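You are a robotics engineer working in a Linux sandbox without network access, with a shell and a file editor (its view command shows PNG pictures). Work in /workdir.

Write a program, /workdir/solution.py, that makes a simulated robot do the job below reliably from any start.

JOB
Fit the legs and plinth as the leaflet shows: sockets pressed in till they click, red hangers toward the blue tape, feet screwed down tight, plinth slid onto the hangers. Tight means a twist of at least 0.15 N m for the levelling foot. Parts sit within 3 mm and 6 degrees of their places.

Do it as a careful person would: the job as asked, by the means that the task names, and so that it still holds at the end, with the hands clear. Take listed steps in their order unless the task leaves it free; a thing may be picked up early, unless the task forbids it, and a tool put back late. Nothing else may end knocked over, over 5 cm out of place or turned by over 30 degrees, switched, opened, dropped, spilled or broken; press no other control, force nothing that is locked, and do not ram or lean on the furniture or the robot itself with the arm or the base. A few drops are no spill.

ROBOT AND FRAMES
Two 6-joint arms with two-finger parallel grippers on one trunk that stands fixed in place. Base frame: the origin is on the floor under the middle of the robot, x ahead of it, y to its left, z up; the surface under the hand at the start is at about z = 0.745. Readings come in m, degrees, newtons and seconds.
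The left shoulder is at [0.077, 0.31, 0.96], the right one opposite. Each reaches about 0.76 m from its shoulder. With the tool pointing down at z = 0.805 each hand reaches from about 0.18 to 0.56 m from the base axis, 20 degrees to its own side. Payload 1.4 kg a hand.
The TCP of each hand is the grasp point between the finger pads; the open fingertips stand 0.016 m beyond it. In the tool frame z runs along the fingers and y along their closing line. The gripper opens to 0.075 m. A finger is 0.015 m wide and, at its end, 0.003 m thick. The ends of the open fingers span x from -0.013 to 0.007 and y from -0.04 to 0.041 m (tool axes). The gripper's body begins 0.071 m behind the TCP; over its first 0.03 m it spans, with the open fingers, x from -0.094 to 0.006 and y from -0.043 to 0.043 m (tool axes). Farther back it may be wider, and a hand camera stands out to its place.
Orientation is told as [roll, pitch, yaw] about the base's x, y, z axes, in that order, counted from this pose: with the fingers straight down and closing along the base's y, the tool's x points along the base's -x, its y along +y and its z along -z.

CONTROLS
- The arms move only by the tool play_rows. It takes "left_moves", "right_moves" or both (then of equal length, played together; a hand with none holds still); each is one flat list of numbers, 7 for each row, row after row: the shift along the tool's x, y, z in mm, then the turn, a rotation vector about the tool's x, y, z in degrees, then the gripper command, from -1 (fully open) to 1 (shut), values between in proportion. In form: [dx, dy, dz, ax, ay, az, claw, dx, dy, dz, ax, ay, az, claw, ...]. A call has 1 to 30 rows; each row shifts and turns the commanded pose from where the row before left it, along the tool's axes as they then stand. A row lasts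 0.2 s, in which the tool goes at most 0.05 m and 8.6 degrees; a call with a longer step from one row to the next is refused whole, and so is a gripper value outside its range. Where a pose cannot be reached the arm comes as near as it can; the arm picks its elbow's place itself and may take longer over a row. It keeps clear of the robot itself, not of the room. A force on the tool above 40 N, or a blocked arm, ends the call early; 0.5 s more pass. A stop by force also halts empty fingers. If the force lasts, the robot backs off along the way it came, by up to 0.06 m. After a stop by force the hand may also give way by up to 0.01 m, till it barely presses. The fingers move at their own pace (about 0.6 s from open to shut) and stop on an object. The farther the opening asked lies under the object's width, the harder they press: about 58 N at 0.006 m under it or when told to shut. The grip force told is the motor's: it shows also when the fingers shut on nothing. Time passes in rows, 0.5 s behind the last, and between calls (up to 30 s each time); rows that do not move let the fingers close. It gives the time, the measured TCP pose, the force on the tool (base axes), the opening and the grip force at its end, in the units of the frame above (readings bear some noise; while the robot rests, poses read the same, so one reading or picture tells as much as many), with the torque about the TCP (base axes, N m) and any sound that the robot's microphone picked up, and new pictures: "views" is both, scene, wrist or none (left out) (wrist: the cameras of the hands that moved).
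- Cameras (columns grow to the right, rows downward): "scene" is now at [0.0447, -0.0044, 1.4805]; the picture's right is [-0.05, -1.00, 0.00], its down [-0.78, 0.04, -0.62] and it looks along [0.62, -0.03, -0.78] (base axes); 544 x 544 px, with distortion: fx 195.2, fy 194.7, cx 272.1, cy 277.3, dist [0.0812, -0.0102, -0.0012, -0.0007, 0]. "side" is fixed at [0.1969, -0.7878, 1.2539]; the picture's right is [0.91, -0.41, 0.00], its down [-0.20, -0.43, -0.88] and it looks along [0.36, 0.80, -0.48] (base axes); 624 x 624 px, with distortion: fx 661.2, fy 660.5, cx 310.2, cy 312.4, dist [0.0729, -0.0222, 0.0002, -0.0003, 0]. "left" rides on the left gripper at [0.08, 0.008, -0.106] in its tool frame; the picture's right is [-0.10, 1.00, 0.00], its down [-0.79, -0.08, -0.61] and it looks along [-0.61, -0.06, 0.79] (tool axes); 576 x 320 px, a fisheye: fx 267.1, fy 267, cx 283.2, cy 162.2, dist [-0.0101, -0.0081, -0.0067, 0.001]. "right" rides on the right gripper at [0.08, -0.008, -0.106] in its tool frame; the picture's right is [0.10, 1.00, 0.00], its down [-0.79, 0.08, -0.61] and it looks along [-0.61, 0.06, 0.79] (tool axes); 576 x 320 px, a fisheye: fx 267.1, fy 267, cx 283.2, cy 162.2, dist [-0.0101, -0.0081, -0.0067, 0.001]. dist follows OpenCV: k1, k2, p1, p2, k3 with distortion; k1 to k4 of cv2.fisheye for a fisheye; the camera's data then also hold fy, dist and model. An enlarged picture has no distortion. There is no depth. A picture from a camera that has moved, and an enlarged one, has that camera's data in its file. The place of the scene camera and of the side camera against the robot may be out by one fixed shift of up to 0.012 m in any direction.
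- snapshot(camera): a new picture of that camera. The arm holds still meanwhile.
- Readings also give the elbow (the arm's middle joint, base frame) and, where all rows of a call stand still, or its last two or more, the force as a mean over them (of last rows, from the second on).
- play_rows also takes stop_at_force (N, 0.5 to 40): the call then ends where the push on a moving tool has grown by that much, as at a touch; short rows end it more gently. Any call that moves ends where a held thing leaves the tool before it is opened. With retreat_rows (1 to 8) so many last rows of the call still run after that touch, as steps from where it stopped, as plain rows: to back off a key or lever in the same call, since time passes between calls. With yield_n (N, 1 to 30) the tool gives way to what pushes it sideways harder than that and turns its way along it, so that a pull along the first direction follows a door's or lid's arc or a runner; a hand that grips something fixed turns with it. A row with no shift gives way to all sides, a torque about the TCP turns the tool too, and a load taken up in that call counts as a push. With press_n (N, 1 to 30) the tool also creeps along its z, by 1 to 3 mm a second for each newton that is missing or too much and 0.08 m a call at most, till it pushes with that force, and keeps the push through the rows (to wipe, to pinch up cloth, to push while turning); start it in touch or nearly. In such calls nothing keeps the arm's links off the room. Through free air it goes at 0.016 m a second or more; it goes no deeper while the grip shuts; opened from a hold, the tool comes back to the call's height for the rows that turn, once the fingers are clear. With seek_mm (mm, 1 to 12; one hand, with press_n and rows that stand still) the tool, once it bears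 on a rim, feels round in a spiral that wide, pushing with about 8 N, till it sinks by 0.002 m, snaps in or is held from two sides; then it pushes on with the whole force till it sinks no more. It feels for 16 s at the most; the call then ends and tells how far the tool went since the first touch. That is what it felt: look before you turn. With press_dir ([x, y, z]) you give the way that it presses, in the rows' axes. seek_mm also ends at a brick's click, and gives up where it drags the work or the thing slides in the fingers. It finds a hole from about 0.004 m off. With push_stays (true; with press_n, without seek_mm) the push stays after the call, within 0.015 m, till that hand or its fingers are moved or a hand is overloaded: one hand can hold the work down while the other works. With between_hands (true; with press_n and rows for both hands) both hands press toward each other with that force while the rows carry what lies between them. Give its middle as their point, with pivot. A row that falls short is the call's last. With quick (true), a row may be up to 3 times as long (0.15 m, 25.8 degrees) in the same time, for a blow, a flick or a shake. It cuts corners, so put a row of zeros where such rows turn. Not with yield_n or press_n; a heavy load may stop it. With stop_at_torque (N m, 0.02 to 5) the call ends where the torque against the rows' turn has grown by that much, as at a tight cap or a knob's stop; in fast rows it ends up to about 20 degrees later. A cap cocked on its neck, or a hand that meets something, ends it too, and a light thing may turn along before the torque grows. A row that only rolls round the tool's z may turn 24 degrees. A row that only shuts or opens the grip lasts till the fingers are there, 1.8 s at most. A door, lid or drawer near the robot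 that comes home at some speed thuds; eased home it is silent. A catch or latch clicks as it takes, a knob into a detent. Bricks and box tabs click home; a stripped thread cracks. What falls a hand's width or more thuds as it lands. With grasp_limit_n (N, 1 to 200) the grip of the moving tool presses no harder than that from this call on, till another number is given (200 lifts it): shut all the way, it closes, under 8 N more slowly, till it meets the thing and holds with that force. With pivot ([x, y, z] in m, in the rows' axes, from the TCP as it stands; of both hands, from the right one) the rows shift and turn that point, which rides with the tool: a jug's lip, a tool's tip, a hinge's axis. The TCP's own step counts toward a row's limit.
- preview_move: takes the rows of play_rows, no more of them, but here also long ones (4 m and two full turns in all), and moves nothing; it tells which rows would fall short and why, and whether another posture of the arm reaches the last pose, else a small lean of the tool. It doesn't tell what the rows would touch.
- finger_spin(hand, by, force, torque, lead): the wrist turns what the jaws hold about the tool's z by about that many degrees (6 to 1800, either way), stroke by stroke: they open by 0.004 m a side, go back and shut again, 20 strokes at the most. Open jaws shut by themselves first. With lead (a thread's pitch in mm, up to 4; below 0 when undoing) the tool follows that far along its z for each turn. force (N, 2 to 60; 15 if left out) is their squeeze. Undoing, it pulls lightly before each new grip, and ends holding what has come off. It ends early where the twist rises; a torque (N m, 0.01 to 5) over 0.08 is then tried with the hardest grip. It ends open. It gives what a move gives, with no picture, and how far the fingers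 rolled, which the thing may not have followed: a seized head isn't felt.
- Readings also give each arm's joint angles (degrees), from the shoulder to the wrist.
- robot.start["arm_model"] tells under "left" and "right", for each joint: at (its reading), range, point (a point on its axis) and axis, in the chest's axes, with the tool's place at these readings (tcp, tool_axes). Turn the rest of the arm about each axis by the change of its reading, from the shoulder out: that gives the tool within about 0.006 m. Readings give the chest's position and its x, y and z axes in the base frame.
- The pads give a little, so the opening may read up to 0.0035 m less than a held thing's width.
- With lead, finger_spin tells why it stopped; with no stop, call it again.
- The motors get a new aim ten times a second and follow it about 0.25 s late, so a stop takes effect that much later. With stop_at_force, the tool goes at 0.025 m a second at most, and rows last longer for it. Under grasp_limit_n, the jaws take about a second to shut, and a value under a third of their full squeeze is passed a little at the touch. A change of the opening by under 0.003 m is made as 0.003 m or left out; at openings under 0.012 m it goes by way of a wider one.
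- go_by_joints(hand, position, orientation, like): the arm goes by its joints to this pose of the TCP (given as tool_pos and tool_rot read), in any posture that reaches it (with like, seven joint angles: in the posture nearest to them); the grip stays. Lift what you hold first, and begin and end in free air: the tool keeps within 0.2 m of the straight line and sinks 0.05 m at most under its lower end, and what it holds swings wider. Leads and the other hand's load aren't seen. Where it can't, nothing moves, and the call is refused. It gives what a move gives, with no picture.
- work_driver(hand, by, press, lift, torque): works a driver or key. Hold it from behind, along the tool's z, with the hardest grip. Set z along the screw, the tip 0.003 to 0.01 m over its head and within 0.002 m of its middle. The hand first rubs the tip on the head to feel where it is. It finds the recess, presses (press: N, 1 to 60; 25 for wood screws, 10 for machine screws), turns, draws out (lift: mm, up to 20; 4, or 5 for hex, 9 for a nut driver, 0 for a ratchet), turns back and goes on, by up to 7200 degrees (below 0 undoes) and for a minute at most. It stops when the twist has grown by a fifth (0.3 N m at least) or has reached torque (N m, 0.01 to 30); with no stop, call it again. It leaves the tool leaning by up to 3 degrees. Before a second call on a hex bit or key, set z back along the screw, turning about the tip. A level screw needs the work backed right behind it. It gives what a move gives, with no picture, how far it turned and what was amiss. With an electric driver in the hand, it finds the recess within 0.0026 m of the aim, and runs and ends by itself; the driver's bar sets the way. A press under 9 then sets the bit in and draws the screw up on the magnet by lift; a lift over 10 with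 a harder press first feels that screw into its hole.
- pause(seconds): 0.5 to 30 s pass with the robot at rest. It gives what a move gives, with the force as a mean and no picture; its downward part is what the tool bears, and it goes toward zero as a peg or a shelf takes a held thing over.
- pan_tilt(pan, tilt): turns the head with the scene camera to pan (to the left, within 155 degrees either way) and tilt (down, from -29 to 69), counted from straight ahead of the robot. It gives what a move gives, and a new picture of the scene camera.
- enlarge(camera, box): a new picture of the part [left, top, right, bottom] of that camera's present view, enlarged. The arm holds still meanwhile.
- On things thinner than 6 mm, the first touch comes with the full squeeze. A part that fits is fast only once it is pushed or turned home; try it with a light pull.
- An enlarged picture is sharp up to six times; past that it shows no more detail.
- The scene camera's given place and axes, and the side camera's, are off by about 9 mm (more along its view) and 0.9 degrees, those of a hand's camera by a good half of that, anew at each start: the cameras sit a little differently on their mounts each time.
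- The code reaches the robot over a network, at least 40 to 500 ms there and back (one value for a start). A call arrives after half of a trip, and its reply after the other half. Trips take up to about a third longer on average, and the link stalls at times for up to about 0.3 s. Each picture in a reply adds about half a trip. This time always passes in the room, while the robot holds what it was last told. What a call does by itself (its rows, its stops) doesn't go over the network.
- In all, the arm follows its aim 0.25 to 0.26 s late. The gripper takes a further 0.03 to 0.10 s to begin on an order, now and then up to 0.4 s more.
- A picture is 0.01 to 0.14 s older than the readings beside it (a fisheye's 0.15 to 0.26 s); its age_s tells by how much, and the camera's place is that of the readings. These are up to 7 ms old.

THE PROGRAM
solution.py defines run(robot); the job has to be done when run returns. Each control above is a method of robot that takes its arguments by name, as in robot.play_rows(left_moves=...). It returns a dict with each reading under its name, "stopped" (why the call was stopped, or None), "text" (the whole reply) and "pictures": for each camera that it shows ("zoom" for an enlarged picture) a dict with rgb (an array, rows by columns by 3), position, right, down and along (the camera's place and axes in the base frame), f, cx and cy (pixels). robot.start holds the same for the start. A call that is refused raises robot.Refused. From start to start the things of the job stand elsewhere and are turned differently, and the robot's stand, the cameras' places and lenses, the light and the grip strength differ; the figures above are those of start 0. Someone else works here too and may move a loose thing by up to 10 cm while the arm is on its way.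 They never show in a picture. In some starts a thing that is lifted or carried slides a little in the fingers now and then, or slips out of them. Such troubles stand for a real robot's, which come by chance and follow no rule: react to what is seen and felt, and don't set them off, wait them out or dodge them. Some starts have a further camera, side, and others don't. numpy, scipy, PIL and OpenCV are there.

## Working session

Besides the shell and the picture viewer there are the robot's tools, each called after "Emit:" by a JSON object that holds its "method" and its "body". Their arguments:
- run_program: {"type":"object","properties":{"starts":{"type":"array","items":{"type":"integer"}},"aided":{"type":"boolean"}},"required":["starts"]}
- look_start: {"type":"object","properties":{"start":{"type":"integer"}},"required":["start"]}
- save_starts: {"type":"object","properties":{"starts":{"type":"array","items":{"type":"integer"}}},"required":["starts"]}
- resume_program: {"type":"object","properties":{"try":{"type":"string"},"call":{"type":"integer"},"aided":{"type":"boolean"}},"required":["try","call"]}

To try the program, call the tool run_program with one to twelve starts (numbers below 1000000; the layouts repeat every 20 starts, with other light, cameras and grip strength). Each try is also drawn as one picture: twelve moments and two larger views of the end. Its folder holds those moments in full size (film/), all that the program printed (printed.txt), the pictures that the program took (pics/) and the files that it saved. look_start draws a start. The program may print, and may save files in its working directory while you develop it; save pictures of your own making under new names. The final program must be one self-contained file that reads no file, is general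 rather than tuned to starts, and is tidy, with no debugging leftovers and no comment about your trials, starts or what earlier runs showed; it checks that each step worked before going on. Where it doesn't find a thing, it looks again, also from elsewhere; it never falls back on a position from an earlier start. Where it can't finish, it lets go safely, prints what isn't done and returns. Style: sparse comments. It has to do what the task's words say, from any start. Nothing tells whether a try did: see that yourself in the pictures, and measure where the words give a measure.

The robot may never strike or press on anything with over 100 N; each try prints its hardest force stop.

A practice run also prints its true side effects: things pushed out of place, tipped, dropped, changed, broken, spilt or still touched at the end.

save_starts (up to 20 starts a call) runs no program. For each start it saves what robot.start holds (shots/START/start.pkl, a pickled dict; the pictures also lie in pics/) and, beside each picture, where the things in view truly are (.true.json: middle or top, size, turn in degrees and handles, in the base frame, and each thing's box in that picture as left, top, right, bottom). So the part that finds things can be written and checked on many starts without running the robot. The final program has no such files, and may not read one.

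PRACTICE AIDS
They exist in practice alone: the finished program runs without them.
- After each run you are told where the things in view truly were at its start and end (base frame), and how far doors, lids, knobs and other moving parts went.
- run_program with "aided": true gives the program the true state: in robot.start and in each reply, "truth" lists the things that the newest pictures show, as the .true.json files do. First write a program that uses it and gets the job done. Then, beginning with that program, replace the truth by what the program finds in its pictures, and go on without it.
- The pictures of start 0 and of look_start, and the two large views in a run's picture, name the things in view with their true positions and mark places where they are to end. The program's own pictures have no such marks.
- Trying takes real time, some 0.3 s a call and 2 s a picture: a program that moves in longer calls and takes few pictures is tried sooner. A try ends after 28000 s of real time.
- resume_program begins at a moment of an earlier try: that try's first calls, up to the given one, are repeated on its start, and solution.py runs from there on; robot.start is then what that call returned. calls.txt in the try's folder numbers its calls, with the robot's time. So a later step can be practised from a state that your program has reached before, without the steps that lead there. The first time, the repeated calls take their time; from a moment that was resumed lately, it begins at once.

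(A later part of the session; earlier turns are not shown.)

```bash
cd /workdir; cat src/f_scene.py
```

```text
# ---------------------------------------------------------------- what is where on the bench

BENCH = (0.14, 0.9, -0.68, 0.68)
LEANING = [rot("y", tilt) for tilt in (18, 36, 56, 74, 125, 150)]


def mosaic(views, tint):
    """Views from one spot joined into one that looks straight down, 1 mm to a pixel, in the colours that `tint` gives for points."""
    x0, x1, y0, y1 = BENCH
    eye = views[0].T[:3, 3]
    xs, ys = np.arange(x1, x0, -MM, dtype=np.float32), np.arange(y1, y0, -MM, dtype=np.float32)
    P = np.stack(np.broadcast_arrays(xs[:, None], ys, np.float32(TRAY_Z)), -1)
    total, weights = np.zeros(P.shape, np.float32), np.full(P.shape[:2] + (1,), 1e-6, np.float32)
    coarse = P[::12, ::12].reshape(-1, 3)
    for view in views:
        u = view.project(coarse)
        shared = view.inside(u)
        if shared.sum() < 10:
            continue
        gain = np.median((tint(coarse[shared]) + 5) / (sample(cv2.blur(view.rgb, (5, 5)), u[shared][None])[0] + 5), axis=0)
        u = view.project(P)
        weight = np.clip(np.minimum(u, view.limit - u).min(-1, keepdims=True) / 30, 0, 1).astype(np.float32)**2
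        total += sample(view.rgb, u) * gain * weight
        weights += weight
    pic = {"rgb": total / weights, "f": (eye[2] - TRAY_Z) / MM, "cx": (y1 - eye[1]) / MM, "cy": (x1 - eye[0]) / MM}
    return View(pic, pose(np.array([[0, -1, 0], [-1, 0, 0], [0, 0, -1]]), eye))


def colours(rgb):
    """Masks of the colours that matter, with the floor and the leaflet taken as white."""
    rgb = cv2.GaussianBlur(rgb, (0, 0), 1.0)
    middle = rgb[::4, 300:-300:4].reshape(-1, 3)
    white = np.median(middle[middle[:, 2] >= np.percentile(middle[:, 2], 90)], axis=0)
    r, g, b = np.moveaxis(rgb / white + 0.04, 2, 0)
    most, least = np.maximum(np.maximum(r, g), b), np.minimum(np.minimum(r, g), b)
    wood = np.median((b / r)[(b < 0.8 * r) & (r > 0.3)])
    green, red = (g > 1.06 * r) & (g > 1.03 * b), (r > 1.4 * g) & (r - g > 3 * (g - b))
    grey = cv2.morphologyEx(np.uint8((b > (wood + 0.06) * r) & (b < 1.3 * r) & (most < 0.62) & ~green), cv2.MORPH_OPEN, np.ones((2, 2)))
    grey = (grey > 0) | (cv2.morphologyEx(grey, cv2.MORPH_CLOSE, np.ones((15, 15))) > 0) & (b < (wood - 0.05) * r) & ~red
    return {"white": (least > 0.86 * most) & (most > 0.6), "grey": grey, "red": red, "green": green, "blue": (b > 1.4 * r) & (b > 1.15 * g)}


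def silhouette(shape, T, view):
    """The rows and columns of the pixels that a shape covers."""
    outlines = [np.round(view.project(apply(T, corners))).astype(np.int32) for corners in shape.boxes]
    low = np.min([o.min(0) for o in outlines], 0)
    patch = np.zeros(np.max([o.max(0) for o in outlines], 0)[::-1] - low[::-1] + 1, np.uint8)
    for o in outlines:
        cv2.fillConvexPoly(patch, cv2.convexHull(o - low), 1)
    rows, columns = np.nonzero(patch)
    return np.clip(rows + low[1], 0, view.limit[1]), np.clip(columns + low[0], 0, view.limit[0])


def blobs(mask, least):
    """The pixels (column, row) of each connected patch, the largest first."""
    _, labels, stats, _ = cv2.connectedComponentsWithStats(mask.astype(np.uint8))
    order = [i for i in np.argsort(-stats[:, cv2.CC_STAT_AREA]) if i and stats[i, cv2.CC_STAT_AREA] >= least]
    return [np.argwhere(labels == i)[:, ::-1] for i in order[:6]]


def heading(P):
    x, y = np.linalg.svd(P[:, :2] - P[:, :2].mean(0), full_matrices=False)[2][0]
    return math.degrees(math.atan2(y, x))


def tilts(kind, T, degrees=14):
    c = apply(T, kind.shape.middle) / MM
    return [about(rot(axis, side * degrees), c) @ T for axis in "xy" for side in (1, -1)]


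def deeper(guesses, view, step, steps=(0, -1, 1)):
    """Each guess also nearer to the camera and farther from it."""
    return [moved(T, unit(T[:3, 3] - view.T[:3, 3]) * step * i) for T in guesses for i in steps]


def right_way_round(kind, T, view, blockers):
    """Tells a post's brass end from its plain one, and the plinth's clip side from its front, by colour."""
    def tint(F, points, way):
        P = apply(F, np.array(points) * MM)
        P = P[view.inside(view.project(P)) & ~covered(P, view.T, blockers)]
        if len(P) > 5 and unit(view.T[:3, 3] - P.mean(0)) @ F[:3, :3] @ way > 0.2:
            return sample(view.rgb, view.project(P)[None])[0].T + 8
        return None

    if kind not in (POST, PLINTH):
        return T
    other = T @ (about(rot("y", 180), (0, 0, 39)) if kind is POST else about(rot("z", 180), (0, 8, 0)))
    votes = 0
    for F, vote in ((T, 1), (other, -1)):
        if kind is POST:
            ring = tint(F, np.c_[circle(9.4, n=16), np.full(16, 78)], UP)
            if ring is not None:
                votes += vote if np.percentile(ring[0] / ring[2], 60) > 1.4 else -vote
        else:
            clips, face = (tint(F, list(itertools.product(xs, [y], range(27, 48, 4))), [0, -1, 0])
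                           for xs, y in (((-99, -95, -75, -71, 71, 75, 95, 99), -8.3), ((-50, -40, 40, 50), 0)))
            if clips is not None and face is not None:
                votes += vote if np.percentile(clips[1] / clips[0], 40) < np.median(face[1] / face[0]) - 0.07 else -vote
    return other if votes < 0 else T


def off_axis(kind, T, seat, view):
    """How far a part is from its seat. Its distance from the camera is uncertain, so it is slid toward the seat's axis."""
    middle = apply(T, kind.shape.middle)
    ray, miss = unit(middle - view.T[:3, 3]), middle - apply(seat, kind.shape.middle)
    return miss - ray * np.clip(ray[:2] @ miss[:2] / (ray[:2] @ ray[:2] + 0.03), -5 * MM, 5 * MM)


class Scene:
    def __init__(self, robot):
        self.robot, self.places = robot, places()
        self.forget()

    def forget(self):
        self.fix, self.loose = np.eye(4), []
        self.board = self.tray = self.leaflet = self.view = self.masks = None

    @property
    def fitted(self):
        return [place.thing for place in self.places if place.thing]

    @property
    def things(self):
        return self.loose + self.fitted + [t for t in (self.board, self.tray, self.leaflet) if t]

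    def move_board(self, T):
        self.board.T = moved(level(T), UP * (BOARD_Z - T[2, 3]))
        for thing in self.fitted:
            thing.T = self.board.T @ thing.place.at

    def assembly(self, without=None):
        """The floor with all that is fitted to it, as one shape."""
        whole = Shape(0)
        whole.add(BOARD.shape, np.eye(4))
        for thing in self.fitted:
            if thing is not without:
                whole.add(thing.kind.shape, thing.place.at)
        return whole.done()

    def ground(self, P):
        z = np.full(len(P), TABLE_Z)
        for thing, half, top in ((self.tray, (0.151, 0.416), TRAY_Z), (self.board, (0.129, 0.115), BOARD_Z)):
            if thing:
                z[(np.abs(apply(inv(thing.T), P)[:, :2]) < half).all(1)] = top
        return z

    def grounded(self, shape, T, way=-UP):
        """T moved along `way` till the shape touches what lies under it."""
        for _ in range(2):
            P = apply(T, shape.corners)
            T = moved(T, way * (P[:, 2] - self.ground(P)).min() / -way[2])
        return T

    def settled(self, kind, T):
        """T turned into the nearest way of lying flat, if that is near."""
        ups = np.array([(rest @ same)[2, :3] for rest in kind.rests for same in kind.same]) @ T[:3, :3].T
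        up = ups[ups[:, 2].argmax()]
        if angle(up, UP) > 9:
            return T
        upright = pose(turn(unit(np.cross(up, UP)) * math.radians(angle(up, UP))))
        return self.grounded(kind.shape, about(upright, apply(T, kind.shape.middle) / MM) @ T)

    def overview(self):
        plain = self.robot.snapshot(camera="scene")["pictures"]["scene"]
        area = BENCH if self.tray is None else (self.tray.T[0, 3] - 0.24, min(BENCH[1], self.tray.T[0, 3] + 0.33),
                                                self.tray.T[1, 3] - 0.6, self.tray.T[1, 3] + 0.6)
        u = pixels(plain, apply(inv(camera_pose(plain)), list(itertools.product(area[:2], area[2:], (TABLE_Z, 0.84)))))
        low, span, side = u.min(0), np.ptp(u, axis=0), 0.56 * plain["f"]
        counts = np.ceil(span / (0.92 * side)).astype(int)
        tiles = []
        for index in np.ndindex(*counts):
            middle = np.clip(low + span * (np.array(index) + 0.5) / counts, side / 2, np.array(plain["rgb"].shape[1::-1]) - side / 2)
            box = [int(b) for b in (*(middle - side / 2), *(middle + side / 2))]
            tiles.append(self.robot.enlarge(camera="scene", box=box)["pictures"]["zoom"])
        return mosaic([View(tile, camera_pose(tile)) for tile in tiles],
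                      lambda P: sample(np.float32(plain["rgb"]), pixels(plain, apply(inv(camera_pose(plain)), P))[None])[0])

    def survey(self):
        """Finds everything anew. The arms have to be out of the way."""
        self.view = view = self.overview()
        given, view.T = view.T, self.fix @ view.T
        masks = self.masks = colours(view.rgb)
        self.find_board(view, masks["blue"])
        if self.tray is None:
            self.find_tray(view)
            self.fix = view.T @ inv(given)
            self.find_board(view, masks["blue"])
            self.find_leaflet(view, masks["white"])
        self.check_places(view)
        before, self.loose = self.loose, []
        self.find_parts(view, self.searched(view), before)

    def find_more(self, close, hand):
        """Adds the missing parts that show in a view from a hand."""
        view = mosaic([close], lambda P: sample(self.view.rgb, self.view.project(P)[None])[0])
        self.masks = colours(np.where(view.rgb > 0, view.rgb, self.view.rgb))
        free = self.searched(view)
        free[free] = ~covered(view.on_plane(np.argwhere(free)[:, ::-1], TRAY_Z), view.T, [hand])
        self.find_parts(view, free, (), [hand])

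    def find_board(self, view, blue):
        guesses = [self.board.T] if self.board else []
        for tape in blobs(blue, 700)[:2]:
            P = view.on_plane(tape, BOARD_Z)
            guesses += [pose(rot("z", heading(P) + back), P.mean(0)) @ shift(y=-0.1146) for back in (0, 180)]
        found = Fit(None)
        if guesses:
            found = search(self.assembly(), deeper(guesses, view, 12 * MM), [view], spread([20, 20, 8], [0.3, 0.3, 3]), (), 0.02, 6)
        if not found.good(0.55):
            raise Trouble("the floor is not to be seen")
        self.board = self.board or Thing(BOARD, found.T)
        self.move_board(moved(found.T, (view.T[:3, 3] - found.T[:3, 3]) * (BOARD_Z - found.T[2, 3]) / (view.T[2, 3] - found.T[2, 3])))
        self.board_fit = found

    def find_tray(self, view):
        """The tray is large and level, so it also shows how the scene camera truly stands."""
        view.T = raised(view.T, BOARD_Z - self.board_fit.T[2, 3])
        guesses = [pose(rot("z", yaw), [*self.board.T[:2, 3], TRAY_Z]) for yaw in np.arange(-8, 8.1, 0.8)]
        blockers = [self.board.blocker(8 * MM)]
        found = search(TRAY.shape, guesses, [view], spread(20, 1.5), blockers, 0.13, 5)
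        found = fit(TRAY.shape, found.T, [view], spread(20, 1.5), blockers)
        if not found.good(0.4):
            raise Trouble("the tray is not to be seen")
        self.tray = Thing(TRAY, pose(level(found.T), [*found.T[:2, 3], TRAY_Z]))
        view.T = self.tray.T @ inv(found.T) @ view.T
        self.tray_fit = found  #DBG

    def find_leaflet(self, view, white):
        white[silhouette(BOARD.shape, self.board.T, view)] = False
        sheet = np.zeros(white.shape, np.uint8)
        for blob in blobs(cv2.morphologyEx(np.uint8(white), cv2.MORPH_OPEN, np.ones((4, 4))), 1500):
            x, y, _ = apply(inv(self.tray.T), view.on_plane(blob.mean(0), TRAY_Z))
            if x > 0.16 and abs(y) < 0.32:
                sheet[blob[:, 1], blob[:, 0]] = 1
        cv2.fillConvexPoly(sheet, cv2.convexHull(np.argwhere(sheet)[:, ::-1].astype(np.int32).reshape(-1, 1, 2)), 1)
        pic = {"rgb": np.repeat(sheet[..., None] * 200, 3, 2), "f": view.f, "cx": view.centre[0], "cy": view.centre[1]}
        P = view.on_plane(np.argwhere(sheet)[::20, ::-1], TABLE_Z)
        low = P[P[:, 0] < P[:, 0].min() + 0.09]
        guesses = [pose(rot("z", yaw) @ rot("y", -60), [P[:, 0].min() + 0.01, (low[:, 1].min() + low[:, 1].max()) / 2, TABLE_Z])
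                   for yaw in range(-12, 13)]
        outline, prior = [View(pic, view.T)], spread([20, 20, 0.5], [0.1, 0.3, 3])
        found = search(LEAFLET.shape, guesses, outline, prior, (), 0.04, 6)
        found = fit(LEAFLET.shape, found.T, outline, prior, reaches=(24, 16, 12, 8, 4, 3))
        self.leaflet = Thing(LEAFLET, found.T)
        self.leaflet_fit = found  #DBG

    def check_places(self, view):
        """Gives up the places whose parts have gone from them, and takes on parts that have been left at theirs."""
        for place in reversed(self.places):
            if place.thing and not any(other.thing and other.base is place for other in self.places):
                blockers = [thing.blocker() for thing in self.fitted if thing is not place.thing]
                found = search(place.kind.shape, [place.thing.T], [view], spread(3, 2), blockers, 5 * MM)
                log("  still", place.kind.name, found.support, found.count)  #DBG
                if found.count > 40 and found.support < 0.45:
                    place.clear()
        for place in self.places:
            if place.tries and not place.thing and (place.base is None or place.base.thing):
                kind, seat = place.kind, self.board.T @ place.T
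                guesses = [raised(seat, z) for z in np.linspace(0, TOUCH[kind], 12)]
                found = search(kind.shape, guesses, [view], spread(1.5, 2), [thing.blocker() for thing in self.fitted], 2 * MM)
                miss = off_axis(kind, found.T, seat, view)
                colour = self.masks[kind.colour][silhouette(kind.shape, found.T, view)].mean()
                log("  left?", kind.name, found.support, found.count, miss / MM, colour)  #DBG
                if found.good(0.72, 40) and size(miss[:2]) < 3 * MM and miss[2] < TOUCH[kind] - 1 * MM and colour > 0.4:
                    place.fill(Thing(kind, found.T), miss[2])
        self.move_board(self.board.T)

    def agreement(self, kind, T, view, free):
        """How well a part at T covers its colour, and no more."""
        mask, patch = self.masks[kind.colour], silhouette(kind.shape, T, view)
        if not free[patch].any():
            return 0.0
        window = tuple(slice(max(0, i.min() - 6), i.max() + 7) for i in patch)
        inside = np.zeros(mask[window].shape, np.uint8)
        inside[patch[0] - window[0].start, patch[1] - window[1].start] = 1
        band = cv2.dilate(inside, np.ones((11, 11))) > cv2.dilate(inside, np.ones((3, 3)))
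        return mask[patch][free[patch]].mean() * min(1, 2.5 * free[patch].mean()) * (1 - (mask & free)[window][band].mean())

    def examine(self, kind, T, view, free, blockers):
        """Fits a part near T that lies on the bench, perhaps tilted on an edge."""
        prior, best = spread([10, 10, 1], 6), Fit(T)
        for start in [T] + tilts(kind, T):
            for reaches in ((6, 4, 3), (3, 2, 2)):
                start = self.grounded(kind.shape, start, unit(apply(start, kind.shape.middle) - view.T[:3, 3]))
                if reaches[0] > 3:
                    start = slide(kind.shape, start, view, blockers, 8)[1]
                found = fit(kind.shape, start, [view], prior, blockers, reaches=reaches)
                start = right_way_round(kind, found.T, view, blockers)
            found.merit = found.support * (found.count > 24) * self.agreement(kind, found.T, view, free)**0.5
            best = max(best, found, key=lambda f: f.merit)
            if not 0.4 < best.merit < 0.9:
                break
        return best

    def sightings(self, kind, view, free, rests, blockers):
        """Fits of a part, lying in one of the given ways, wherever its colour shows."""
        mask = cv2.morphologyEx(np.uint8(self.masks[kind.colour] & free), cv2.MORPH_OPEN, np.ones((3, 3) if kind is HANGER else (9, 9)))
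        if kind is PLINTH:
            groups = [(blob.mean(0), [rot("z", heading(view.on_plane(blob, TRAY_Z)) + d) @ rest
                                      for d in np.arange(-12, 13, 1.5) for rest in rests]) for blob in blobs(mask, 1500)]
        else:
            turns = [T for rest in rests for T in kind.lying(rest, 15)]
            dense = cv2.blur(np.float32(mask), (18, 18))[::20, ::20] > (0.25 if kind is HANGER else 0.45)
            groups = [(cell[::-1] * 20, turns) for cell in np.argwhere(dense)]
        slid = []
        for u, turns in groups[::-1][:150]:
            way, tries = unit(view.rays(u)), []
            for T in turns:
                T = self.grounded(kind.shape, moved(T, view.on_plane(u, 0.78) - apply(T, kind.shape.middle)), way)
                tries.append(slide(kind.shape, T, view, blockers[-1:], 30 if kind is PLINTH else 14))
            slid += [(score * self.agreement(kind, T, view, free), T) for score, T in sorted(tries, key=lambda s: -s[0])[:5]]
        chosen = []
        for _, T in sorted(slid, key=lambda s: -s[0]):
            gaps = [size(apply(T, kind.shape.middle) - apply(other, kind.shape.middle)) for other in chosen]
            if len(chosen) < 4 + 4 * self.missing(kind) and np.sum(np.less(gaps, 15 * MM)) < 3:
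                chosen.append(T)
        return [self.examine(kind, T, view, free, blockers) for T in chosen]

    def searched(self, view):
        """The pixels in which parts are looked for: on the tray or near it, and not on what is known."""
        rows, columns = np.indices(view.rgb.shape[:2], np.float32)
        x, y, _ = np.moveaxis(apply(inv(self.tray.T), view.on_plane(np.stack([columns, rows], -1), TRAY_Z)), 2, 0)
        free = (x > -0.2) & (x < 0.36) & (np.abs(y) < 0.58) & (cv2.erode(view.rgb.max(2), np.ones((9, 9))) > 0)
        free[silhouette(LEAFLET.shape, self.leaflet.T @ shift(x=0.1), view)] = False
        for thing in self.fitted + self.loose:
            free[silhouette(thing.kind.shape, thing.T, view)] = False
        return free

    def find_parts(self, view, free, before, screens=()):
        for stage, least in (("as before", 0.76), ("as usual", 0.76), ("lying", 0.76), ("any way", 0.5)):
            late = stage in ("lying", "any way")
            blockers = [thing.blocker() for thing in (self.loose + self.fitted if late else []) + [self.leaflet]] + list(screens)
            found = []
            for kind in (k for k in PARTS if self.missing(k)):
                if stage == "as before":
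                    fits = [self.examine(kind, thing.T, view, free, blockers) for thing in before if thing.kind is kind]
                else:
                    rests = {"as usual": kind.rests[:1], "lying": kind.rests, "any way": kind.rests + LEANING}[stage]
                    fits = self.sightings(kind, view, free, rests, blockers)
                found += [(kind, f) for f in fits]
            for kind, f in sorted(found, key=lambda c: -c[1].merit * c[1].count**0.1):
                merit = f.support * self.agreement(kind, f.T, view, free)**0.5
                thing = Thing(kind, f.T)
                if self.missing(kind) and f.count > 24 and merit > least and all(size(t.middle - thing.middle) > 15 * MM for t in self.loose):
                    self.loose.append(thing)
                    thing.info = (stage, f.support, merit)  #DBG
                    free[silhouette(kind.shape, f.T, view)] = False
        self.free = free  #DBG

    def missing(self, kind):
        return kind.number - sum(thing.kind is kind for thing in self.things)
```

```bash
cd /workdir; cat src/g_plan.py
```

```text
# ---------------------------------------------------------------- choosing grips and ways

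PAD = shift(1.5 * MM, 0, 10 * MM)
PLAY = 13 * MM
# Where the pads meet each part (mm), the yaw of their closing line, the width there (mm) and a cost.
CONTACTS = {
    SOCKET: [((0, 0, 13.5), 0, 34.5, 0), ((0, 0, 2), 0, 50, 8)],
    POST: [((0, 0, 48), 0, 26, 0), ((0, 0, 64), 0, 26, 1), ((0, 0, 32), 0, 26, 1), ((0, 0, 15), 0, 26, 2),
           ((4, 0, 70), 0, 26, 7), ((-4, 0, 8), 0, 26, 7), ((7, 0, 73), 0, 26, 14), ((-7, 0, 5), 0, 26, 14)],
    HANGER: [((0, 0, 12), 90, 34.9, 0), ((0, 0, 12), -90, 34.9, 0), ((0, 7.7, 12), 0, 50.2, 2), ((0, 7.7, 12), 180, 50.2, 2)],
    FOOT: [((0, 0, 22), 0, 42.4, 0)],
    PLINTH: [((x, 8, 72), yaw, 16, abs(x) / 25) for x in (0, 25, -25, 50, -50) for yaw in (0, 180)],
}
MARGINS = {TRAY: 0, BOARD: 0, TRUNK: 0, LEAFLET: 8 * MM}
MAT = (0.016, 0.0)
REGRIP, GRAZING = 7.0, 100.0


class Bulk:
    """Things as boxes, to tell how much room they leave."""

    def __init__(self, things, margin=None):
        self.boxes = []
        for thing in things:
            grow = MARGINS.get(thing.kind, 1.5 * MM if thing.place else 3 * MM) if margin is None else margin
            for centre, half, radius in thing.kind.boxes:
                T = thing.T @ pose(None, centre)
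                self.boxes.append((T, half, radius, grow, np.abs(T[:3, :3]) @ (half + [radius, radius, 0]) + grow))

    def gap(self, P, radii=0.0, reach=10 * MM, over=None):
        """The least gap, up to `reach`, that each set of balls leaves. With `over`, all lower than that is left out."""
        flat, radii = P.reshape(-1, 3), np.broadcast_to(radii, P.shape[:-1]).ravel()
        gaps = np.full(len(flat), float(reach)) if over is not None else np.minimum(flat[:, 2] - TABLE_Z - radii, reach)
        for T, half, radius, grow, extent in self.boxes:
            if over is not None and T[2, 3] + extent[2] < over:
                continue
            near = np.nonzero(np.abs(flat[:, 1] - T[1, 3]) < extent[1] + reach + radii)[0]
            near = near[(np.abs(flat[near] - T[:3, 3]) < extent + reach + radii[near, None]).all(1)]
            x, y, z = (np.abs((flat[near] - T[:3, 3]) @ T[:3, :3]) - half).T
            side = np.hypot(np.maximum(x, 0), np.maximum(y, 0)) + np.minimum(np.maximum(x, y), 0) - radius
            apart = np.hypot(np.maximum(side, 0), np.maximum(z, 0)) + np.minimum(np.maximum(side, z), 0)
            gaps[near] = np.minimum(gaps[near], apart - grow - radii[near])
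        return gaps.reshape(P.shape[:-1]).min(-1)

    def room(self, tools, balls, reach=10 * MM):
        """The gap that the hand leaves at each tool pose."""
        tools = np.asarray(tools)
        return self.gap(balls[..., :3] @ np.swapaxes(tools[..., :3, :3], -1, -2) + tools[..., None, :3, 3], balls[..., 3], reach)


def freedom(arm, tools, away=0.0):
    """Roughly the degrees that the arm has left to its nearest limit."""
    tools = np.array(tools)
    tools[..., :3, 3] += away - arm.errors[12:15] * MM
    q = joints(arm.hand, tools) - arm.errors[:6]
    return np.minimum(slack(q), (q[..., 2] - 28) / 1.6)


def strain(arm, tools, away=0.0):
    """The cost of the arm's posture at each tool pose, and a step away from it."""
    free = np.minimum(freedom(arm, tools), freedom(arm, tools, away))
    lean = np.degrees(np.arccos(np.clip(-np.asarray(tools)[..., 2, 2], -1, 1)))
    cost = (lean / 22)**2 + (np.maximum(0, 20 - free) / 7)**2 + 6 * np.maximum(0, 3 - free)
    return np.where((free > 1) & (lean < 72), cost, np.inf)


def crowding(gap):
    return np.where(gap > -2.5 * MM, (np.maximum(0, 8 * MM - gap) / (4 * MM))**2 + GRAZING * (gap < 0.8 * MM), np.inf)


def lifted(arm, T, z=None):
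    """T at the height z, drawn in and leaned as far as the elbow and the wrist demand."""
    T = T if z is None else raised(T, z - T[2, 3])
    for _ in range(15):
        q = joints(arm.hand, T) - arm.errors[:6]
        inward = unit([0.06 - T[0, 3], 0.3 * SIDE[arm.hand] - T[1, 3], 0])
        T = nudged(T, np.r_[inward * 6 * MM * (q[2] < 36), np.cross(UP, inward) * 0.03 * (q[3] > 84)])
    return T


class Grips:
    """Tool poses in a part's axes, each with the turns that make no difference to the part."""

    def __init__(self, kind, arms, rows=None):
        if rows is None:
            own = Bulk([Thing(kind, shift(z=1))], 0)
            rows = [(shift(*np.array(point) * MM) @ rot("z", yaw) @ rot("y", tilt) @ DOWN @ inv(PAD), width * MM, cost)
                    for point, yaw, width, cost in CONTACTS[kind] for tilt in np.arange(-180, 180, 7.5)]
            rows = [r for r in rows if own.room(raised(r[0], 1), hand_balls("left", r[1], r[1] + PLAY)) > 1 * MM]
        self.kind, self.arms = kind, arms
        self.tools = kind.same @ np.array([r[0] for r in rows])[:, None]
        self.widths, self.costs = np.array([r[1:] for r in rows]).T
        self.dislike = np.zeros((len(arms),) + self.tools.shape[:2])
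        self.balls = {arm: np.array([hand_balls(arm.hand, w, w + PLAY) for w in self.widths]) for arm in arms}

    def strains(self, arm, T, fitting):
        tools = T @ self.tools
        cost = strain(arm, tools, T[:3, :3] @ WAITING[self.kind][:3, 3] if fitting else UP * 0.03) + self.costs[:, None]
        if fitting:
            sight = np.degrees(np.arccos(np.clip(0.61 * tools[..., 2, 0] - 0.79 * tools[..., 2, 2], -1, 1)))
            cost = 2 * cost + (np.maximum(0, sight - 55) / 8)**2
        if fitting and self.kind is SOCKET:
            wrist = tools[..., :2, 3] + tools[..., :2, :3] @ [-0.044, 0, -0.22]
            cost += (np.linalg.norm(wrist - T[:2, 3], axis=-1) / 0.05)**2
        if fitting and self.kind is FOOT:
            cost += (8 / np.maximum(np.isfinite(cost).sum(1, keepdims=True), 0.5))**2
        return np.where(cost < 40, cost, np.inf)

    def rate(self, T, bulk, fitting=False):
        """The cost of holding the part at T, by arm, grip and turn."""
        costs = np.array([self.strains(arm, T, fitting) for arm in self.arms]) + self.dislike
        for arm, cost in zip(self.arms, costs):
            grip, spin = np.nonzero(np.isfinite(cost))
            if len(grip):
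                cost[grip, spin] += crowding(bulk.room(T @ self.tools[grip, spin], self.balls[arm][grip]))
        return costs


class Move:
    """Take the thing, its pose being counted as `start`, with the tool at G in its axes, and bring it to `goal`."""

    def __init__(self, cost, arm=None, thing=None, start=None, G=None, width=None, goal=None, last=True):
        self.cost, self.arm, self.thing, self.start = cost, arm, thing, start
        self.G, self.width, self.goal, self.last = G, width, goal, last


def cheapest(moves):
    return min(moves, key=lambda m: m.cost, default=Move(np.inf))


class Planner:
    def __init__(self, scene, arms):
        self.scene, self.arms = scene, arms
        self.grips = {kind: Grips(kind, arms) for kind in PARTS}
        self.dice = np.random.default_rng(0)

    def bulk(self, *without):
        trunk = Thing(TRUNK, shift(*np.mean([arm.errors[12:15] for arm in self.arms], 0) * MM))
        return Bulk([thing for thing in self.scene.things if thing not in without] + [trunk])

    def vary(self, amount):
        """Shuffles the costs of the grips, so that what has just failed is not planned again."""
        for grips in self.grips.values():
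            arms, tools, spins = grips.dislike.shape
            grips.dislike = amount * (self.dice.random((arms, 1, 1)) + self.dice.random((arms, tools, 1)) + self.dice.random((arms, 1, spins)))

    def spots(self, kind, turns, bulk, keep_clear=None, far_too=False):
        """Level, roomy poses to put a part down at, with a cost. With keep_clear, away from the floor and from that."""
        scene, found = self.scene, []
        grid = [(x, y, 0) for x in np.arange(-0.125, 0.13, 0.03) for y in np.arange(-0.48, 0.481, 0.03)]
        grid = apply(scene.tray.T, [p for p in grid if abs(p[0] - MAT[0]) > 0.15 or abs(p[1] - MAT[1]) > 0.165])
        if keep_clear is None:
            grid = np.r_[grid, apply(scene.board.T, [(x * MM, y * MM, 0) for x in (-20, 0, 20) for y in (-85, -50, -12, 30, 70)])]
        grid[:, 2] = scene.ground(grid)
        tall = bulk.gap(grid[:, None] + UP * 0.025, 0, 0.1, over=0.78)
        far = [np.hypot(grid[:, 0] - 0.06, grid[:, 1] - 0.3 * SIDE[arm.hand]) for arm in self.arms]
        left, right = (np.maximum(np.abs(d - 0.35) - 0.06, 0) / 0.04 for d in far)
        outer = [np.abs(d - 0.47) / 0.02 for d in far] if far_too else []
        for R in turns:
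            R = moved(R, -apply(R, kind.shape.middle))
            R = raised(R, -apply(R, kind.shape.corners)[:, 2].min())
            P = apply(R, kind.shape.points[::5])
            under = P[P[:, 2] < 6 * MM] * [1, 1, 0]
            rim = grid[:, None] + under + unit(under) * 10 * MM
            fine = np.ptp(scene.ground(rim.reshape(-1, 3)).reshape(len(grid), -1), axis=1) == 0
            for z in set(grid[fine, 2]):
                here = fine & (grid[:, 2] == z)
                fine[here] = bulk.gap(grid[here, None] + P, 0, 12 * MM, over=z + 3 * MM) > 9 * MM
            if keep_clear is not None and fine.any():
                fine[fine] = keep_clear.gap(grid[fine, None] + P, 0, 0.04, over=0) > 0.035
            cost = np.where(fine, (0.1 - tall) / 0.025, np.inf)
            chosen = set()
            for ease in (left + right, 2 * left, 2 * right):
                first = np.argmin(cost + ease)
                chosen |= {first, np.argmin(cost + ease + 9 * (np.linalg.norm(grid - grid[first], axis=1) < 0.06))}
            chosen |= {np.argmin(cost + ease) for ease in outer}
            found += [(moved(R, grid[i]), cost[i] / 2) for i in sorted(chosen) if fine[i]]
        return found

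    def route(self, thing, goals, bulk, fitting, turns=()):
        """The first move of the cheapest way to one of the goals, perhaps by way of putting the thing down."""
        grips = self.grips[thing.kind]
        start = grips.rate(thing.T, bulk)
        if not goals or not np.isfinite(start).any():
            return Move(np.inf)
        stops = goals + self.spots(thing.kind, turns, bulk, far_too=len(turns) > 12) if turns else goals
        rates = [grips.rate(T, bulk, fitting and i < len(goals)) for i, (T, _) in enumerate(stops)]
        holding, extra = np.array([r.min(-1) for r in rates]), np.array([cost for _, cost in stops])
        ending = np.arange(len(stops)) < len(goals)
        onward = np.where(ending, extra, np.inf)
        for _ in range(3):
            in_hand = (holding + onward[:, None, None]).min(0)
            onward = np.where(ending, extra, (holding + in_hand).min((1, 2)) + extra + REGRIP * (1 + (thing.kind is FOOT)))
        total = start.min(-1) + holding + onward[:, None, None]
        stop, arm, grip = np.unravel_index(total.argmin(), total.shape)
        taken, put = start[arm, grip].argmin(), rates[stop][arm, grip].argmin()
        G = grips.tools[grip, put]
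        return Move(total.min(), self.arms[arm], thing, thing.T @ grips.tools[grip, taken] @ inv(G), G, grips.widths[grip],
                    stops[stop][0], ending[stop])

    def intruders(self, kind, T, margin):
        """The loose things that lie where a thing of this kind is to be."""
        bulk = Bulk([Thing(kind, T)], margin)
        return [thing for thing in self.scene.loose if bulk.gap(apply(thing.T, thing.kind.shape.points), over=0) < 0]

    def out_of_the_way(self, thing, *boards):
        kind, bulk = thing.kind, self.bulk(thing)
        keep_clear = Bulk([Thing(BOARD, T) for T in (self.scene.board.T, *boards)] + [thing], 10 * MM)
        for rests in (kind.rests[:1], kind.rests):
            goals = self.spots(kind, [T for rest in rests for T in kind.lying(rest, 30)], bulk, keep_clear)
            move = self.route(thing, goals, bulk, False)
            if move.cost < GRAZING:
                break
        move.last = False
        return move

    def towards(self, place, begun=None):
        """The next move that brings a part to the place, or clears the way for one."""
        kind, seat = place.kind, self.scene.board.T @ place.T
        things = [thing for thing in self.scene.loose if thing.kind is kind]
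        for thing in self.intruders(kind, seat, 6 * MM):
            if thing.kind is not kind or len(things) > 1:
                return self.out_of_the_way(thing)
        best = cheapest(self.route(thing, [(seat, 0)], self.bulk(thing), True) for thing in things)
        things.sort(key=lambda t: self.grips[kind].rate(t.T, self.bulk(t)).min() + 3 * (t.T[2, 2] < 0.9) - 9 * (t is begun))
        for rests, enough in ((kind.rests[:1], REGRIP + 5), (kind.rests, np.inf)):
            turns = [T for rest in rests for T in kind.lying(rest, 15 if len(kind.same) > 2 and len(rests) == 1 else 30)]
            for thing in things:
                if best.cost < enough:
                    return best
                move = self.route(thing, [(seat, 0)], self.bulk(thing), True, turns)
                best = cheapest([best, move])
                if move.cost < GRAZING:
                    return best
        return best if best.cost < GRAZING or not things else cheapest([best, self.make_room(things, seat)])

    def make_room(self, things, seat):
        """Moves a neighbour that keeps the hand from the parts or from their place."""
        wanted = []
        for T, thing in [(seat, None)] + [(thing.T, thing) for thing in things]:
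            def rate(*without):
                return self.grips[things[0].kind].rate(T, self.bulk(thing, *without), thing is None).min()

            now, alone = min(rate(), 50), rate(*self.scene.loose)
            for other in self.scene.loose:
                apart = size(other.middle - T[:3, 3])
                if other is not thing and apart < 0.22 and alone < now - 3:
                    wanted.append((min(rate(other), 50) - now + 10 * apart, other))
        for _, other in sorted(wanted, key=lambda w: w[0]):
            move = self.out_of_the_way(other)
            if move.cost < GRAZING:
                return move
        return Move(np.inf)

    def hold_for(self, thing, *poses, fitting=False):
        """The best grip on a fitted thing, good also with the floor at each of the given poses."""
        grips = self.grips[thing.kind]
        cost = grips.rate(thing.T, self.bulk(thing), fitting)
        for T in poses:
            cost += [grips.strains(arm, T @ thing.place.at, False) for arm in self.arms]
        arm, grip, spin = np.unravel_index(cost.argmin(), cost.shape)
        return Move(cost.min(), self.arms[arm], thing, thing.T, grips.tools[grip, spin], grips.widths[grip])

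    def better_board(self):
        """Poses of the floor at which the rest of the work is much easier than now, the best first."""
        scene, now = self.scene, self.scene.board.T
        todo = [p for p in scene.places if not p.done and p.kind in (SOCKET, FOOT, PLINTH)]

        legs, plinth = Bulk([Thing(p.kind, now @ p.T) for p in scene.places[:-1]], 1.5 * MM), self.grips[PLINTH]
        extra = {PLINTH: np.array([crowding(legs.room(now @ scene.places[-1].T @ plinth.tools, plinth.balls[arm][:, None])) for arm in self.arms])}
        for thing in (thing for thing in scene.loose if thing.kind is PLINTH):
            extra[PLINTH] += np.minimum(plinth.rate(thing.T, Bulk([scene.tray])), 1.5 * REGRIP)

        def effort(B):
            return sum(min(60, (np.array([self.grips[p.kind].strains(arm, B @ p.T, True) for arm in self.arms]) + extra.get(p.kind, 0)).min())
                       * max(1, p.tries) for p in todo)

        present, found = effort(now), []
        fixed, rim = Bulk([scene.tray, scene.leaflet]), BOARD.shape.points[:170] - UP * 0.012
        for dx, dy, yaw in itertools.product(np.arange(-0.1, 0.03, 0.02), np.arange(-0.04, 0.05, 0.02), range(-20, 21, 10)):
            B = moved(now, [dx, dy, 0]) @ rot("z", yaw)
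            price = 8 + math.hypot(dx, dy) / 0.03 + abs(yaw) / 8
            on_mat = np.abs(apply(inv(scene.tray.T), B[:3, 3])[:2] - MAT).max() < 0.085
            if on_mat and price + len(todo) < present and fixed.gap(apply(B, rim), over=TRAY_Z + 3 * MM) > 6 * MM:
                found.append((effort(B) + price, B))
        log("  board effort", present, min([cost for cost, _ in found], default=0))  #DBG
        return [B for cost, B in sorted(found, key=lambda f: f[0])[:12] if cost < present]

    def way(self, arm, start, goal, balls, bulk):
        """Tool poses that lead to the goal clear of everything: up, across by the joints and down, or else a way round."""
        ends = np.array([start, goal])
        room, free = np.minimum(bulk.room(ends, balls), 7 * MM), min(freedom(arm, ends).min() - 2, 0)

        def lack(tools, slope=0.08, most=11 * MM):
            apart = np.linalg.norm(np.array(tools)[:, None, :3, 3] - ends[:, :3, 3], axis=-1)
            wanted = np.minimum((room - 3 * MM + slope * apart).min(1), most)
            return max((wanted - bulk.room(tools, balls, most)).max(), (free - freedom(arm, tools).min()) * 3 * MM, 0)

        ways = []
        for z in np.arange(ends[:, 2, 3].min(), 1.06, 0.02):
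            a, b = (lifted(arm, T, z) if z > T[2, 3] + 1e-6 else T for T in ends)
            across = swing(arm.hand, a, b, 6)
            tools = line(start, a, 25 * MM) + across + line(b, goal, 20 * MM)
            ways.append((lack(tools), round(lack([a] + across, 1, 26 * MM), 3), z, tools))
            if not any(ways[-1][:2]):
                break
        short, _, _, tools = min(ways)
        if short > 2 * MM:
            round_about = self.detour(arm, start, goal, lambda A, B: not lack(swing(arm.hand, A, B, 3)))
            log("  detour", short / MM, len(round_about))  #DBG
            if round_about:
                return [T for A, B in zip(round_about, round_about[1:]) for T in swing(arm.hand, A, B, 3)]
        if short > 12 * MM:
            raise Trouble("there is no clear way for the hand")
        return tools

    def detour(self, arm, start, goal, clear):
        """Poses from start to goal with clear swings between them: two random trees are grown till they meet."""
        trees = [[(joints(arm.hand, T), [T])] for T in (start, goal)]
        a, b = trees[0][0][0], trees[1][0][0]
        for i in range(1500):
            own, other = trees[i % 2], trees[1 - i % 2]
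            aim = a + (b - a) * self.dice.random() + self.dice.normal(0, 18, 6)
            q, path = min(own, key=lambda node: size(node[0] - aim))
            q = q + unit(aim - q) * self.dice.uniform(3, 20)
            path = path + [links(arm.hand, q)[6]]
            if clear(*path[-2:]):
                own.append((q, path))
                rest = min(other, key=lambda node: size(node[0] - q))[1]
                if clear(path[-1], rest[-1]):
                    path = rest + path[::-1] if i % 2 else path + rest[::-1]
                    for k in range(len(path) - 2, 0, -1):
                        if clear(path[k - 1], path[k + 1]):
                            del path[k]
                    return path
        return []

    def stroke(self, foot):
        """The arm, the grip and the span of yaw (degrees) that turn a foot the farthest clockwise in one go."""
        grips, bulk, best = self.grips[FOOT], self.bulk(foot), (0, None, None, 0)
        T = pose(None, foot.T[:3, 3])
        for arm, costs in zip(self.arms, grips.rate(T, bulk)):
            for tools, cost in zip(grips.tools, costs):
                for first in np.nonzero(np.isfinite(cost))[0]:
                    run = cost[first - np.arange(11)]
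                    worth = np.arange(11) / (4 + np.maximum.accumulate(run))
                    if worth.max() > best[0]:
                        best = worth.max(), arm, tools[first], 15 * worth.argmax()
        return best[1:]
```

```bash
cd /workdir; cat src/h_hands.py
```

```text
# ---------------------------------------------------------------- looking, taking and putting down

def viewpoint(target, distance, yaw, lean, cant):
    """The tool pose at which the hand's camera has the target just beside the fingers."""
    T = pointing((0, 0, 0), yaw, lean, cant)
    return moved(T, target - apply(T, np.array([0.08, 0, -0.106]) + distance * np.array([-0.37, 0, 0.93])))


def ready(arm):
    return pointing((0.27, 0.33 * SIDE[arm.hand], 0.98), 10 * SIDE[arm.hand], 8)


def backed(tool, distance):
    """The tool drawn up from a part, with no shift along the fingers' closing line."""
    return moved(tool, unit(UP - tool[:3, 1] * tool[2, 1]) * distance)


def standoff(thing, tool):
    """How far the tool has to rise for its fingertips to be clear of the thing."""
    tips = apply(tool, [[7 * MM, 0, 16 * MM], [-4 * MM, 0, 16 * MM]])[:, 2].min()
    return max(35 * MM, apply(thing.T, thing.kind.shape.corners)[:, 2].max() - tips + 14 * MM)


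class Hands:
    """One arm works at a time, while the other waits beside the robot."""

    def __init__(self, robot):
        self.robot, self.scene = robot, Scene(robot)
        self.arms = [Arm(robot, hand) for hand in SIDE]
        self.plan = Planner(self.scene, self.arms)
        self.arm = self.held = self.H = self.H_taken = self.held_width = None

    def go(self, orders, **options):
        stop = self.arm.play(orders, **options)
        if self.held and self.arm.width < self.held_width - 6 * MM:
            self.held = None
            raise Trouble("the part has slipped out")
        if stop and stop != "out of reach":
            raise Trouble(stop)

    def glide(self, T, step=15 * MM):
        self.go(line(self.arm.ordered, self.arm.aim(T), step, 6))

    def outline(self):
        """Balls round the hand and what it holds."""
        balls = hand_balls(self.arm.hand, self.arm.width, max(self.arm.width, 0.0375 * (1 - self.arm.claw)))
        if self.held:
            P = apply(self.H, self.held.kind.shape.points[::5])
            balls = np.r_[balls, np.c_[P, np.zeros(len(P))]]
        return balls

    def travel(self, goal):
        arm = self.arm
        for _ in range(3):
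            self.go([arm.aim(T) for T in self.plan.way(arm, arm.pose, goal, self.outline(), self.plan.bulk(self.held))])
            miss = offset(arm.pose, goal)
            if size(miss[:3]) < 20 * MM and size(miss[3:]) < 0.15:
                return
        raise Trouble("the arm cannot get there")

    def park(self, arm):
        side = SIDE[arm.hand]
        if arm is self.arm:
            self.travel(ready(arm))
        arm.play(swing(arm.hand, arm.ordered, pointing((0.1, 0.53 * side, 0.98), 80 * side)))
        self.arm = None

    def use(self, arm):
        if arm is not self.arm:
            if self.arm:
                self.park(self.arm)
            arm.play(swing(arm.hand, arm.ordered, ready(arm)))
            self.arm = arm

    def survey(self):
        if self.arm:
            self.park(self.arm)
        self.scene.survey()
        dbg_scene(self.scene)  #DBG

    def calibrate(self, arm):
        """Finds how the hand's camera sits, from the fingers, and how the arm is bent, from views of the floor."""
        self.use(arm)
        side, board, bulk = SIDE[arm.hand], self.scene.board.T, self.plan.bulk()
        arm.errors, arm.sightings = np.zeros(len(ERROR_SPREAD)), []
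        for i, (yaw, lean, dx, dy) in enumerate(((35, 20, -0.05, 0.06), (-85, 15, -0.05, 0), (-25, 38, 0.03, -0.03), (-30, 5, -0.08, 0.05))):
            changes = np.array(list(itertools.product((0, 0.04, 0.08), (0, -15, 15, 30), (0, -10, 10, 20), (0, -15, 15, -30, 30))))
            tools = np.array([viewpoint(board[:3, 3] + [dx, dy * side, 0], 0.25 + d, (yaw + y) * side, lean + a, c)
                              for d, y, a, c in changes])
            cost = np.abs(changes) @ [30, 0.05, 0.1, 0.05] + np.maximum(0, 12 - freedom(arm, tools))
            cost[bulk.room(tools, self.outline(), 0.03) < 0.028] += 50
            self.travel(tools[cost.argmin()])
            if i == 0:
                view = arm.look(around(apply(arm.pose, list(itertools.product([0], (-0.042, 0.042), (0.016, -0.02)))), 0.012))
                view.T = arm.mount
                guesses = deeper([np.eye(4)], view, 3 * MM, range(-9, 10))
                found = search(finger_shape(arm.width), guesses, [view], spread(10, 0.3), (), 16 * MM, 5)
                dbg("fingers", view, finger_shape(arm.width), np.eye(4), found)  #DBG
                arm.mount = inv(found.T) @ arm.mount
            view = arm.look(around(apply(board, BOARD.shape.corners), 0.03))
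            shape, blockers = self.scene.assembly(), self.blockers(self.scene.loose)
            found = hunt(shape, board, view, spread(10, 3.5, arm.pose, board), blockers)
            if not found.good(0.8):
                found = max(found, hunt(shape, board, view, spread(20, 6, arm.pose, board), blockers, 10), key=lambda f: f.merit)
            dbg("calibrate", view, shape, board, found)  #DBG
            if found.good(0.75):
                arm.learn(found.T, board)
        log("errors", arm.errors)  #DBG
        self.park(arm)
        return len(arm.sightings) >= 3

    def blockers(self, things):
        near = [thing.blocker() for thing in things if thing is not self.held and size(thing.middle - self.arm.pose[:3, 3]) < 0.3]
        held = [(self.held.kind.shape.solids, self.arm.pose @ self.H, 1.5 * MM)] if self.held else []
        return [self.arm.blocker()] + held + near

    def locate(self, thing):
        """Finds a loose part from the hand, and its neighbours with it. Returns whether it is there."""
        scene, kind, T = self.scene, thing.kind, thing.T
        view = self.arm.look(around(apply(T, kind.shape.corners), 0.045))
        blockers = self.blockers([other for other in scene.loose + scene.fitted if other is not thing]) + [scene.leaflet.blocker()]
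        prior = spread(6, 5)
        found, centre, yaw = Fit(T), pose(None, thing.middle), 3 if kind is PLINTH else 7
        for guess, tilt in ((scene.settled(kind, T), 1), (T, 6)):
            if not found.good(0.87):
                seen = hunt(kind.shape, guess, view, spread([6, 6, 2.5], [tilt, tilt, yaw], centre, guess), blockers)
                found = max(found, seen, key=lambda f: f.merit)
        if not found.good(0.82):
            turns = [R for rest in kind.rests + LEANING for R in kind.lying(rest, 15)]
            guesses = [scene.grounded(kind.shape, moved(R, thing.middle - apply(R, kind.shape.middle))) for R in turns]
            found = max(found, search(kind.shape, guesses, [view], prior, blockers, 22 * MM, 12), key=lambda f: f.support * f.good())
        dbg("locate " + kind.name, view, kind.shape, T, found, blockers)  #DBG
        if not found.good(0.7, 40):
            return False
        thing.T = nearest_alike(kind, right_way_round(kind, found.T, view, blockers), T)
        for other in scene.loose:
            if other is not thing and view.inside(view.project(other.middle)):
                blockers = self.blockers([t for t in scene.loose + scene.fitted if t is not other])
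                seen = search(other.kind.shape, [other.T] + tilts(other.kind, other.T, 9), [view], prior, blockers, 8 * MM)
                if seen.good(0.85, 60):
                    other.T = seen.T
        return True

    def take(self, move, force=200):
        """Lowers the open hand round a part that it has just seen, and grips."""
        arm, thing = self.arm, move.thing
        tool = thing.T @ move.G
        self.glide(backed(tool, standoff(thing, tool) - 10 * MM))
        arm.settle(backed(tool, standoff(thing, tool) - 10 * MM), 2 * MM, 1)
        self.go(line(arm.ordered, nudged(arm.ordered, offset(arm.pose, tool)), 10 * MM))
        arm.settle(tool, 1.2 * MM, 2)
        miss = inv(arm.pose) @ tool
        arm.grip(0, grasp_limit_n=force)
        log("  take", mmdeg(offset(np.eye(4), miss)), "width", arm.width / MM, move.width / MM)  #DBG
        if not -5 * MM < arm.width - move.width < 3 * MM or size(miss[:3, 3]) > 8 * MM:
            self.open(thing, move.width)
            raise Trouble(f"the {thing.kind.name} is not in the fingers")
        self.held, self.held_width = thing, arm.width
        self.H = self.H_taken = moved(inv(move.G), miss[:3, 3] * [1, 0, 1])

    def over(self, move):
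        tool = move.thing.T @ move.G
        return lifted(move.arm, backed(tool, standoff(move.thing, tool)))

    def hover(self, move):
        self.use(move.arm)
        self.arm.claw = opening(move.width + PLAY)
        self.travel(self.over(move))

    def hidden_share(self, thing, arm, tool):
        others = [other.blocker() for other in self.scene.loose + self.scene.fitted + [self.scene.leaflet] if other is not thing]
        return covered(apply(thing.T, thing.kind.shape.points[::8]), tool @ arm.mount, others).mean()

    def look_out(self, thing, arms):
        """Takes a hand to where its camera has a clear view of the thing. Returns whether one can get there."""
        tools = np.array([viewpoint(thing.middle, distance, yaw, lean, 0)
                          for distance in (0.2, 0.25) for yaw in range(-180, 180, 20) for lean in (-15, 0, 15, 30, 45)])
        options = []
        for arm in arms:
            cost = strain(arm, tools) + crowding(self.plan.bulk().room(tools, hand_balls(arm.hand, 0.03, 0.075), 0.03) - 12 * MM)
            options += [(cost[i] + 30 * self.hidden_share(thing, arm, tools[i]), arm, tools[i]) for i in np.argsort(cost)[:25]]
        cost, arm, tool = min(options, key=lambda o: o[0])
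        if cost < np.inf:
            self.use(arm)
            self.travel(tool)
        return cost < np.inf

    def look_again(self, kind):
        """Checks the loose parts of a kind from close by, and looks over the bench from the hands for any that are missing."""
        scene = self.scene
        for thing in [thing for thing in scene.loose if thing.kind is kind]:
            if self.look_out(thing, self.arms) and not self.locate(thing):
                scene.loose.remove(thing)
        for y, x in itertools.product(np.linspace(0.45, -0.45, 6), (-0.08, 0.12)):
            spot = Thing(SOCKET, scene.tray.T @ shift(x, y))
            if scene.missing(kind) and self.look_out(spot, self.arms):
                scene.find_more(self.arm.look(around(spot.middle, 0.15)), self.arm.blocker())
                dbg_more(scene)  #DBG

    def fetch(self, move):
        """Picks up the part. Returns False if it lies so differently that the move has to be planned anew."""
        thing = move.thing
        thing.T = move.start
        hidden = self.hidden_share(thing, move.arm, self.over(move)) > 0.4 and self.look_out(thing, [move.arm])
        if not hidden:
            self.hover(move)
        if not self.locate(thing):
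            raise Trouble(f"the {thing.kind.name} is not where it was")
        change = offset(move.start @ move.G, thing.T @ move.G)
        balls, bulk = hand_balls(move.arm.hand, move.width, move.width + PLAY), self.plan.bulk(thing)
        if size(change[:3]) > 12 * MM or size(change[3:]) > 0.2 or freedom(self.arm, thing.T @ move.G) < 0:
            return False
        if bulk.room(thing.T @ move.G, balls) < min(0, bulk.room(move.start @ move.G, balls)) - 2 * MM:
            return False
        if hidden:
            self.hover(move)
        self.take(move)
        tool = self.arm.pose
        self.glide(lifted(self.arm, backed(tool, 0.03)), 10 * MM)
        return True

    def in_hand(self, view):
        """Measures how the held part lies between the pads."""
        arm, shape = self.arm, self.held.kind.shape
        T, pad, blockers = arm.pose @ self.H, arm.pose @ PAD, [arm.blocker()]
        scatters = [([3.5, 1.2, 3.5], [1.2, 5, 1.2]), ([7, 1.5, 8], [3, 18, 2])]
        if self.held.kind is PLINTH:
            # The camera sees it edge on, so it is only allowed what the pads allow: to sink and to swivel.
            T = arm.pose @ self.H_taken
            pad, scatters = pose(T, pad[:3, 3]), [([0.3, 0.4, 2], [0.1, 2, 0.25]), ([0.5, 0.4, 7], [0.1, 9, 0.25])]
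        found = Fit(T)
        for (mm, degrees), keep in zip(scatters, (5, 10)):
            if not found.good(0.78):
                found = max(found, hunt(shape, T, view, spread(mm, degrees, pad, T), blockers, keep), key=lambda f: f.merit)
        dbg("in hand", view, shape, T, found, blockers)  #DBG
        if found.good(0.6):
            self.H = inv(arm.pose) @ found.T

    def held_corners(self):
        return around(apply(self.arm.pose @ self.H, self.held.kind.shape.corners), 0.012)

    def open(self, thing, width):
        """Lets go where the arm stands, with no push left in it, and draws back."""
        arm = self.arm
        arm.play(line(arm.ordered, arm.read, 10 * MM))
        self.held = None
        arm.grip(width + PLAY)
        tool = arm.pose
        clear = backed(tool, standoff(thing, tool))
        self.go(line(arm.ordered, arm.aim(backed(tool, 0.02)), 8 * MM) + line(arm.aim(backed(tool, 0.02)), arm.aim(lifted(arm, clear))))

    def put_down(self, T):
        arm, thing = self.arm, self.held
        above = raised(T, 0.03) @ inv(self.H)
        self.travel(lifted(arm, above))
        self.in_hand(arm.look(self.held_corners()))
        tool = T @ inv(self.H)
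        if freedom(arm, tool) < 0 or self.plan.bulk(thing).room(tool, hand_balls(arm.hand, arm.width, arm.width)) < -4 * MM:
            tool = arm.pose
            T = self.scene.grounded(thing.kind.shape, tool @ self.H)
            tool = T @ inv(self.H)
        self.glide(raised(tool, 7 * MM), 10 * MM)
        arm.settle(raised(tool, 7 * MM), 1.5 * MM, 2)
        down = raised(arm.ordered, -10 * MM)
        self.go(line(arm.ordered, down, 2.5 * MM) + [arm.pushing(down, -UP * force, self.H[:3, 3]) for force in (1, 2, 3, 3)])
        log("  put down", mmdeg(offset(T, arm.pose @ self.H)))  #DBG
        thing.T = raised(arm.pose @ self.H, T[2, 3] - (arm.pose @ self.H)[2, 3])
        self.open(thing, self.held_width + 1 * MM)

    def set_aside(self):
        """Puts the held part down on a free spot, the right way up if that can be done."""
        thing, arm, bulk = self.held, self.arm, self.plan.bulk(self.held)
        kind, best = thing.kind, (np.inf, None)
        grips = Grips(kind, [arm], [(inv(self.H), arm.width, 0)])
        for rests in (kind.rests[:1], kind.rests):
            for T, cost in self.plan.spots(kind, [R for rest in rests for R in kind.lying(rest, 30)], bulk):
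                rate = grips.rate(T, bulk).ravel()
                best = min(best, (rate.min() + cost, T @ kind.same[rate.argmin()]), key=lambda b: b[0])
            if best[0] < GRAZING:
                break
        self.put_down(best[1] if best[0] < np.inf else self.scene.grounded(kind.shape, arm.pose @ self.H))
```

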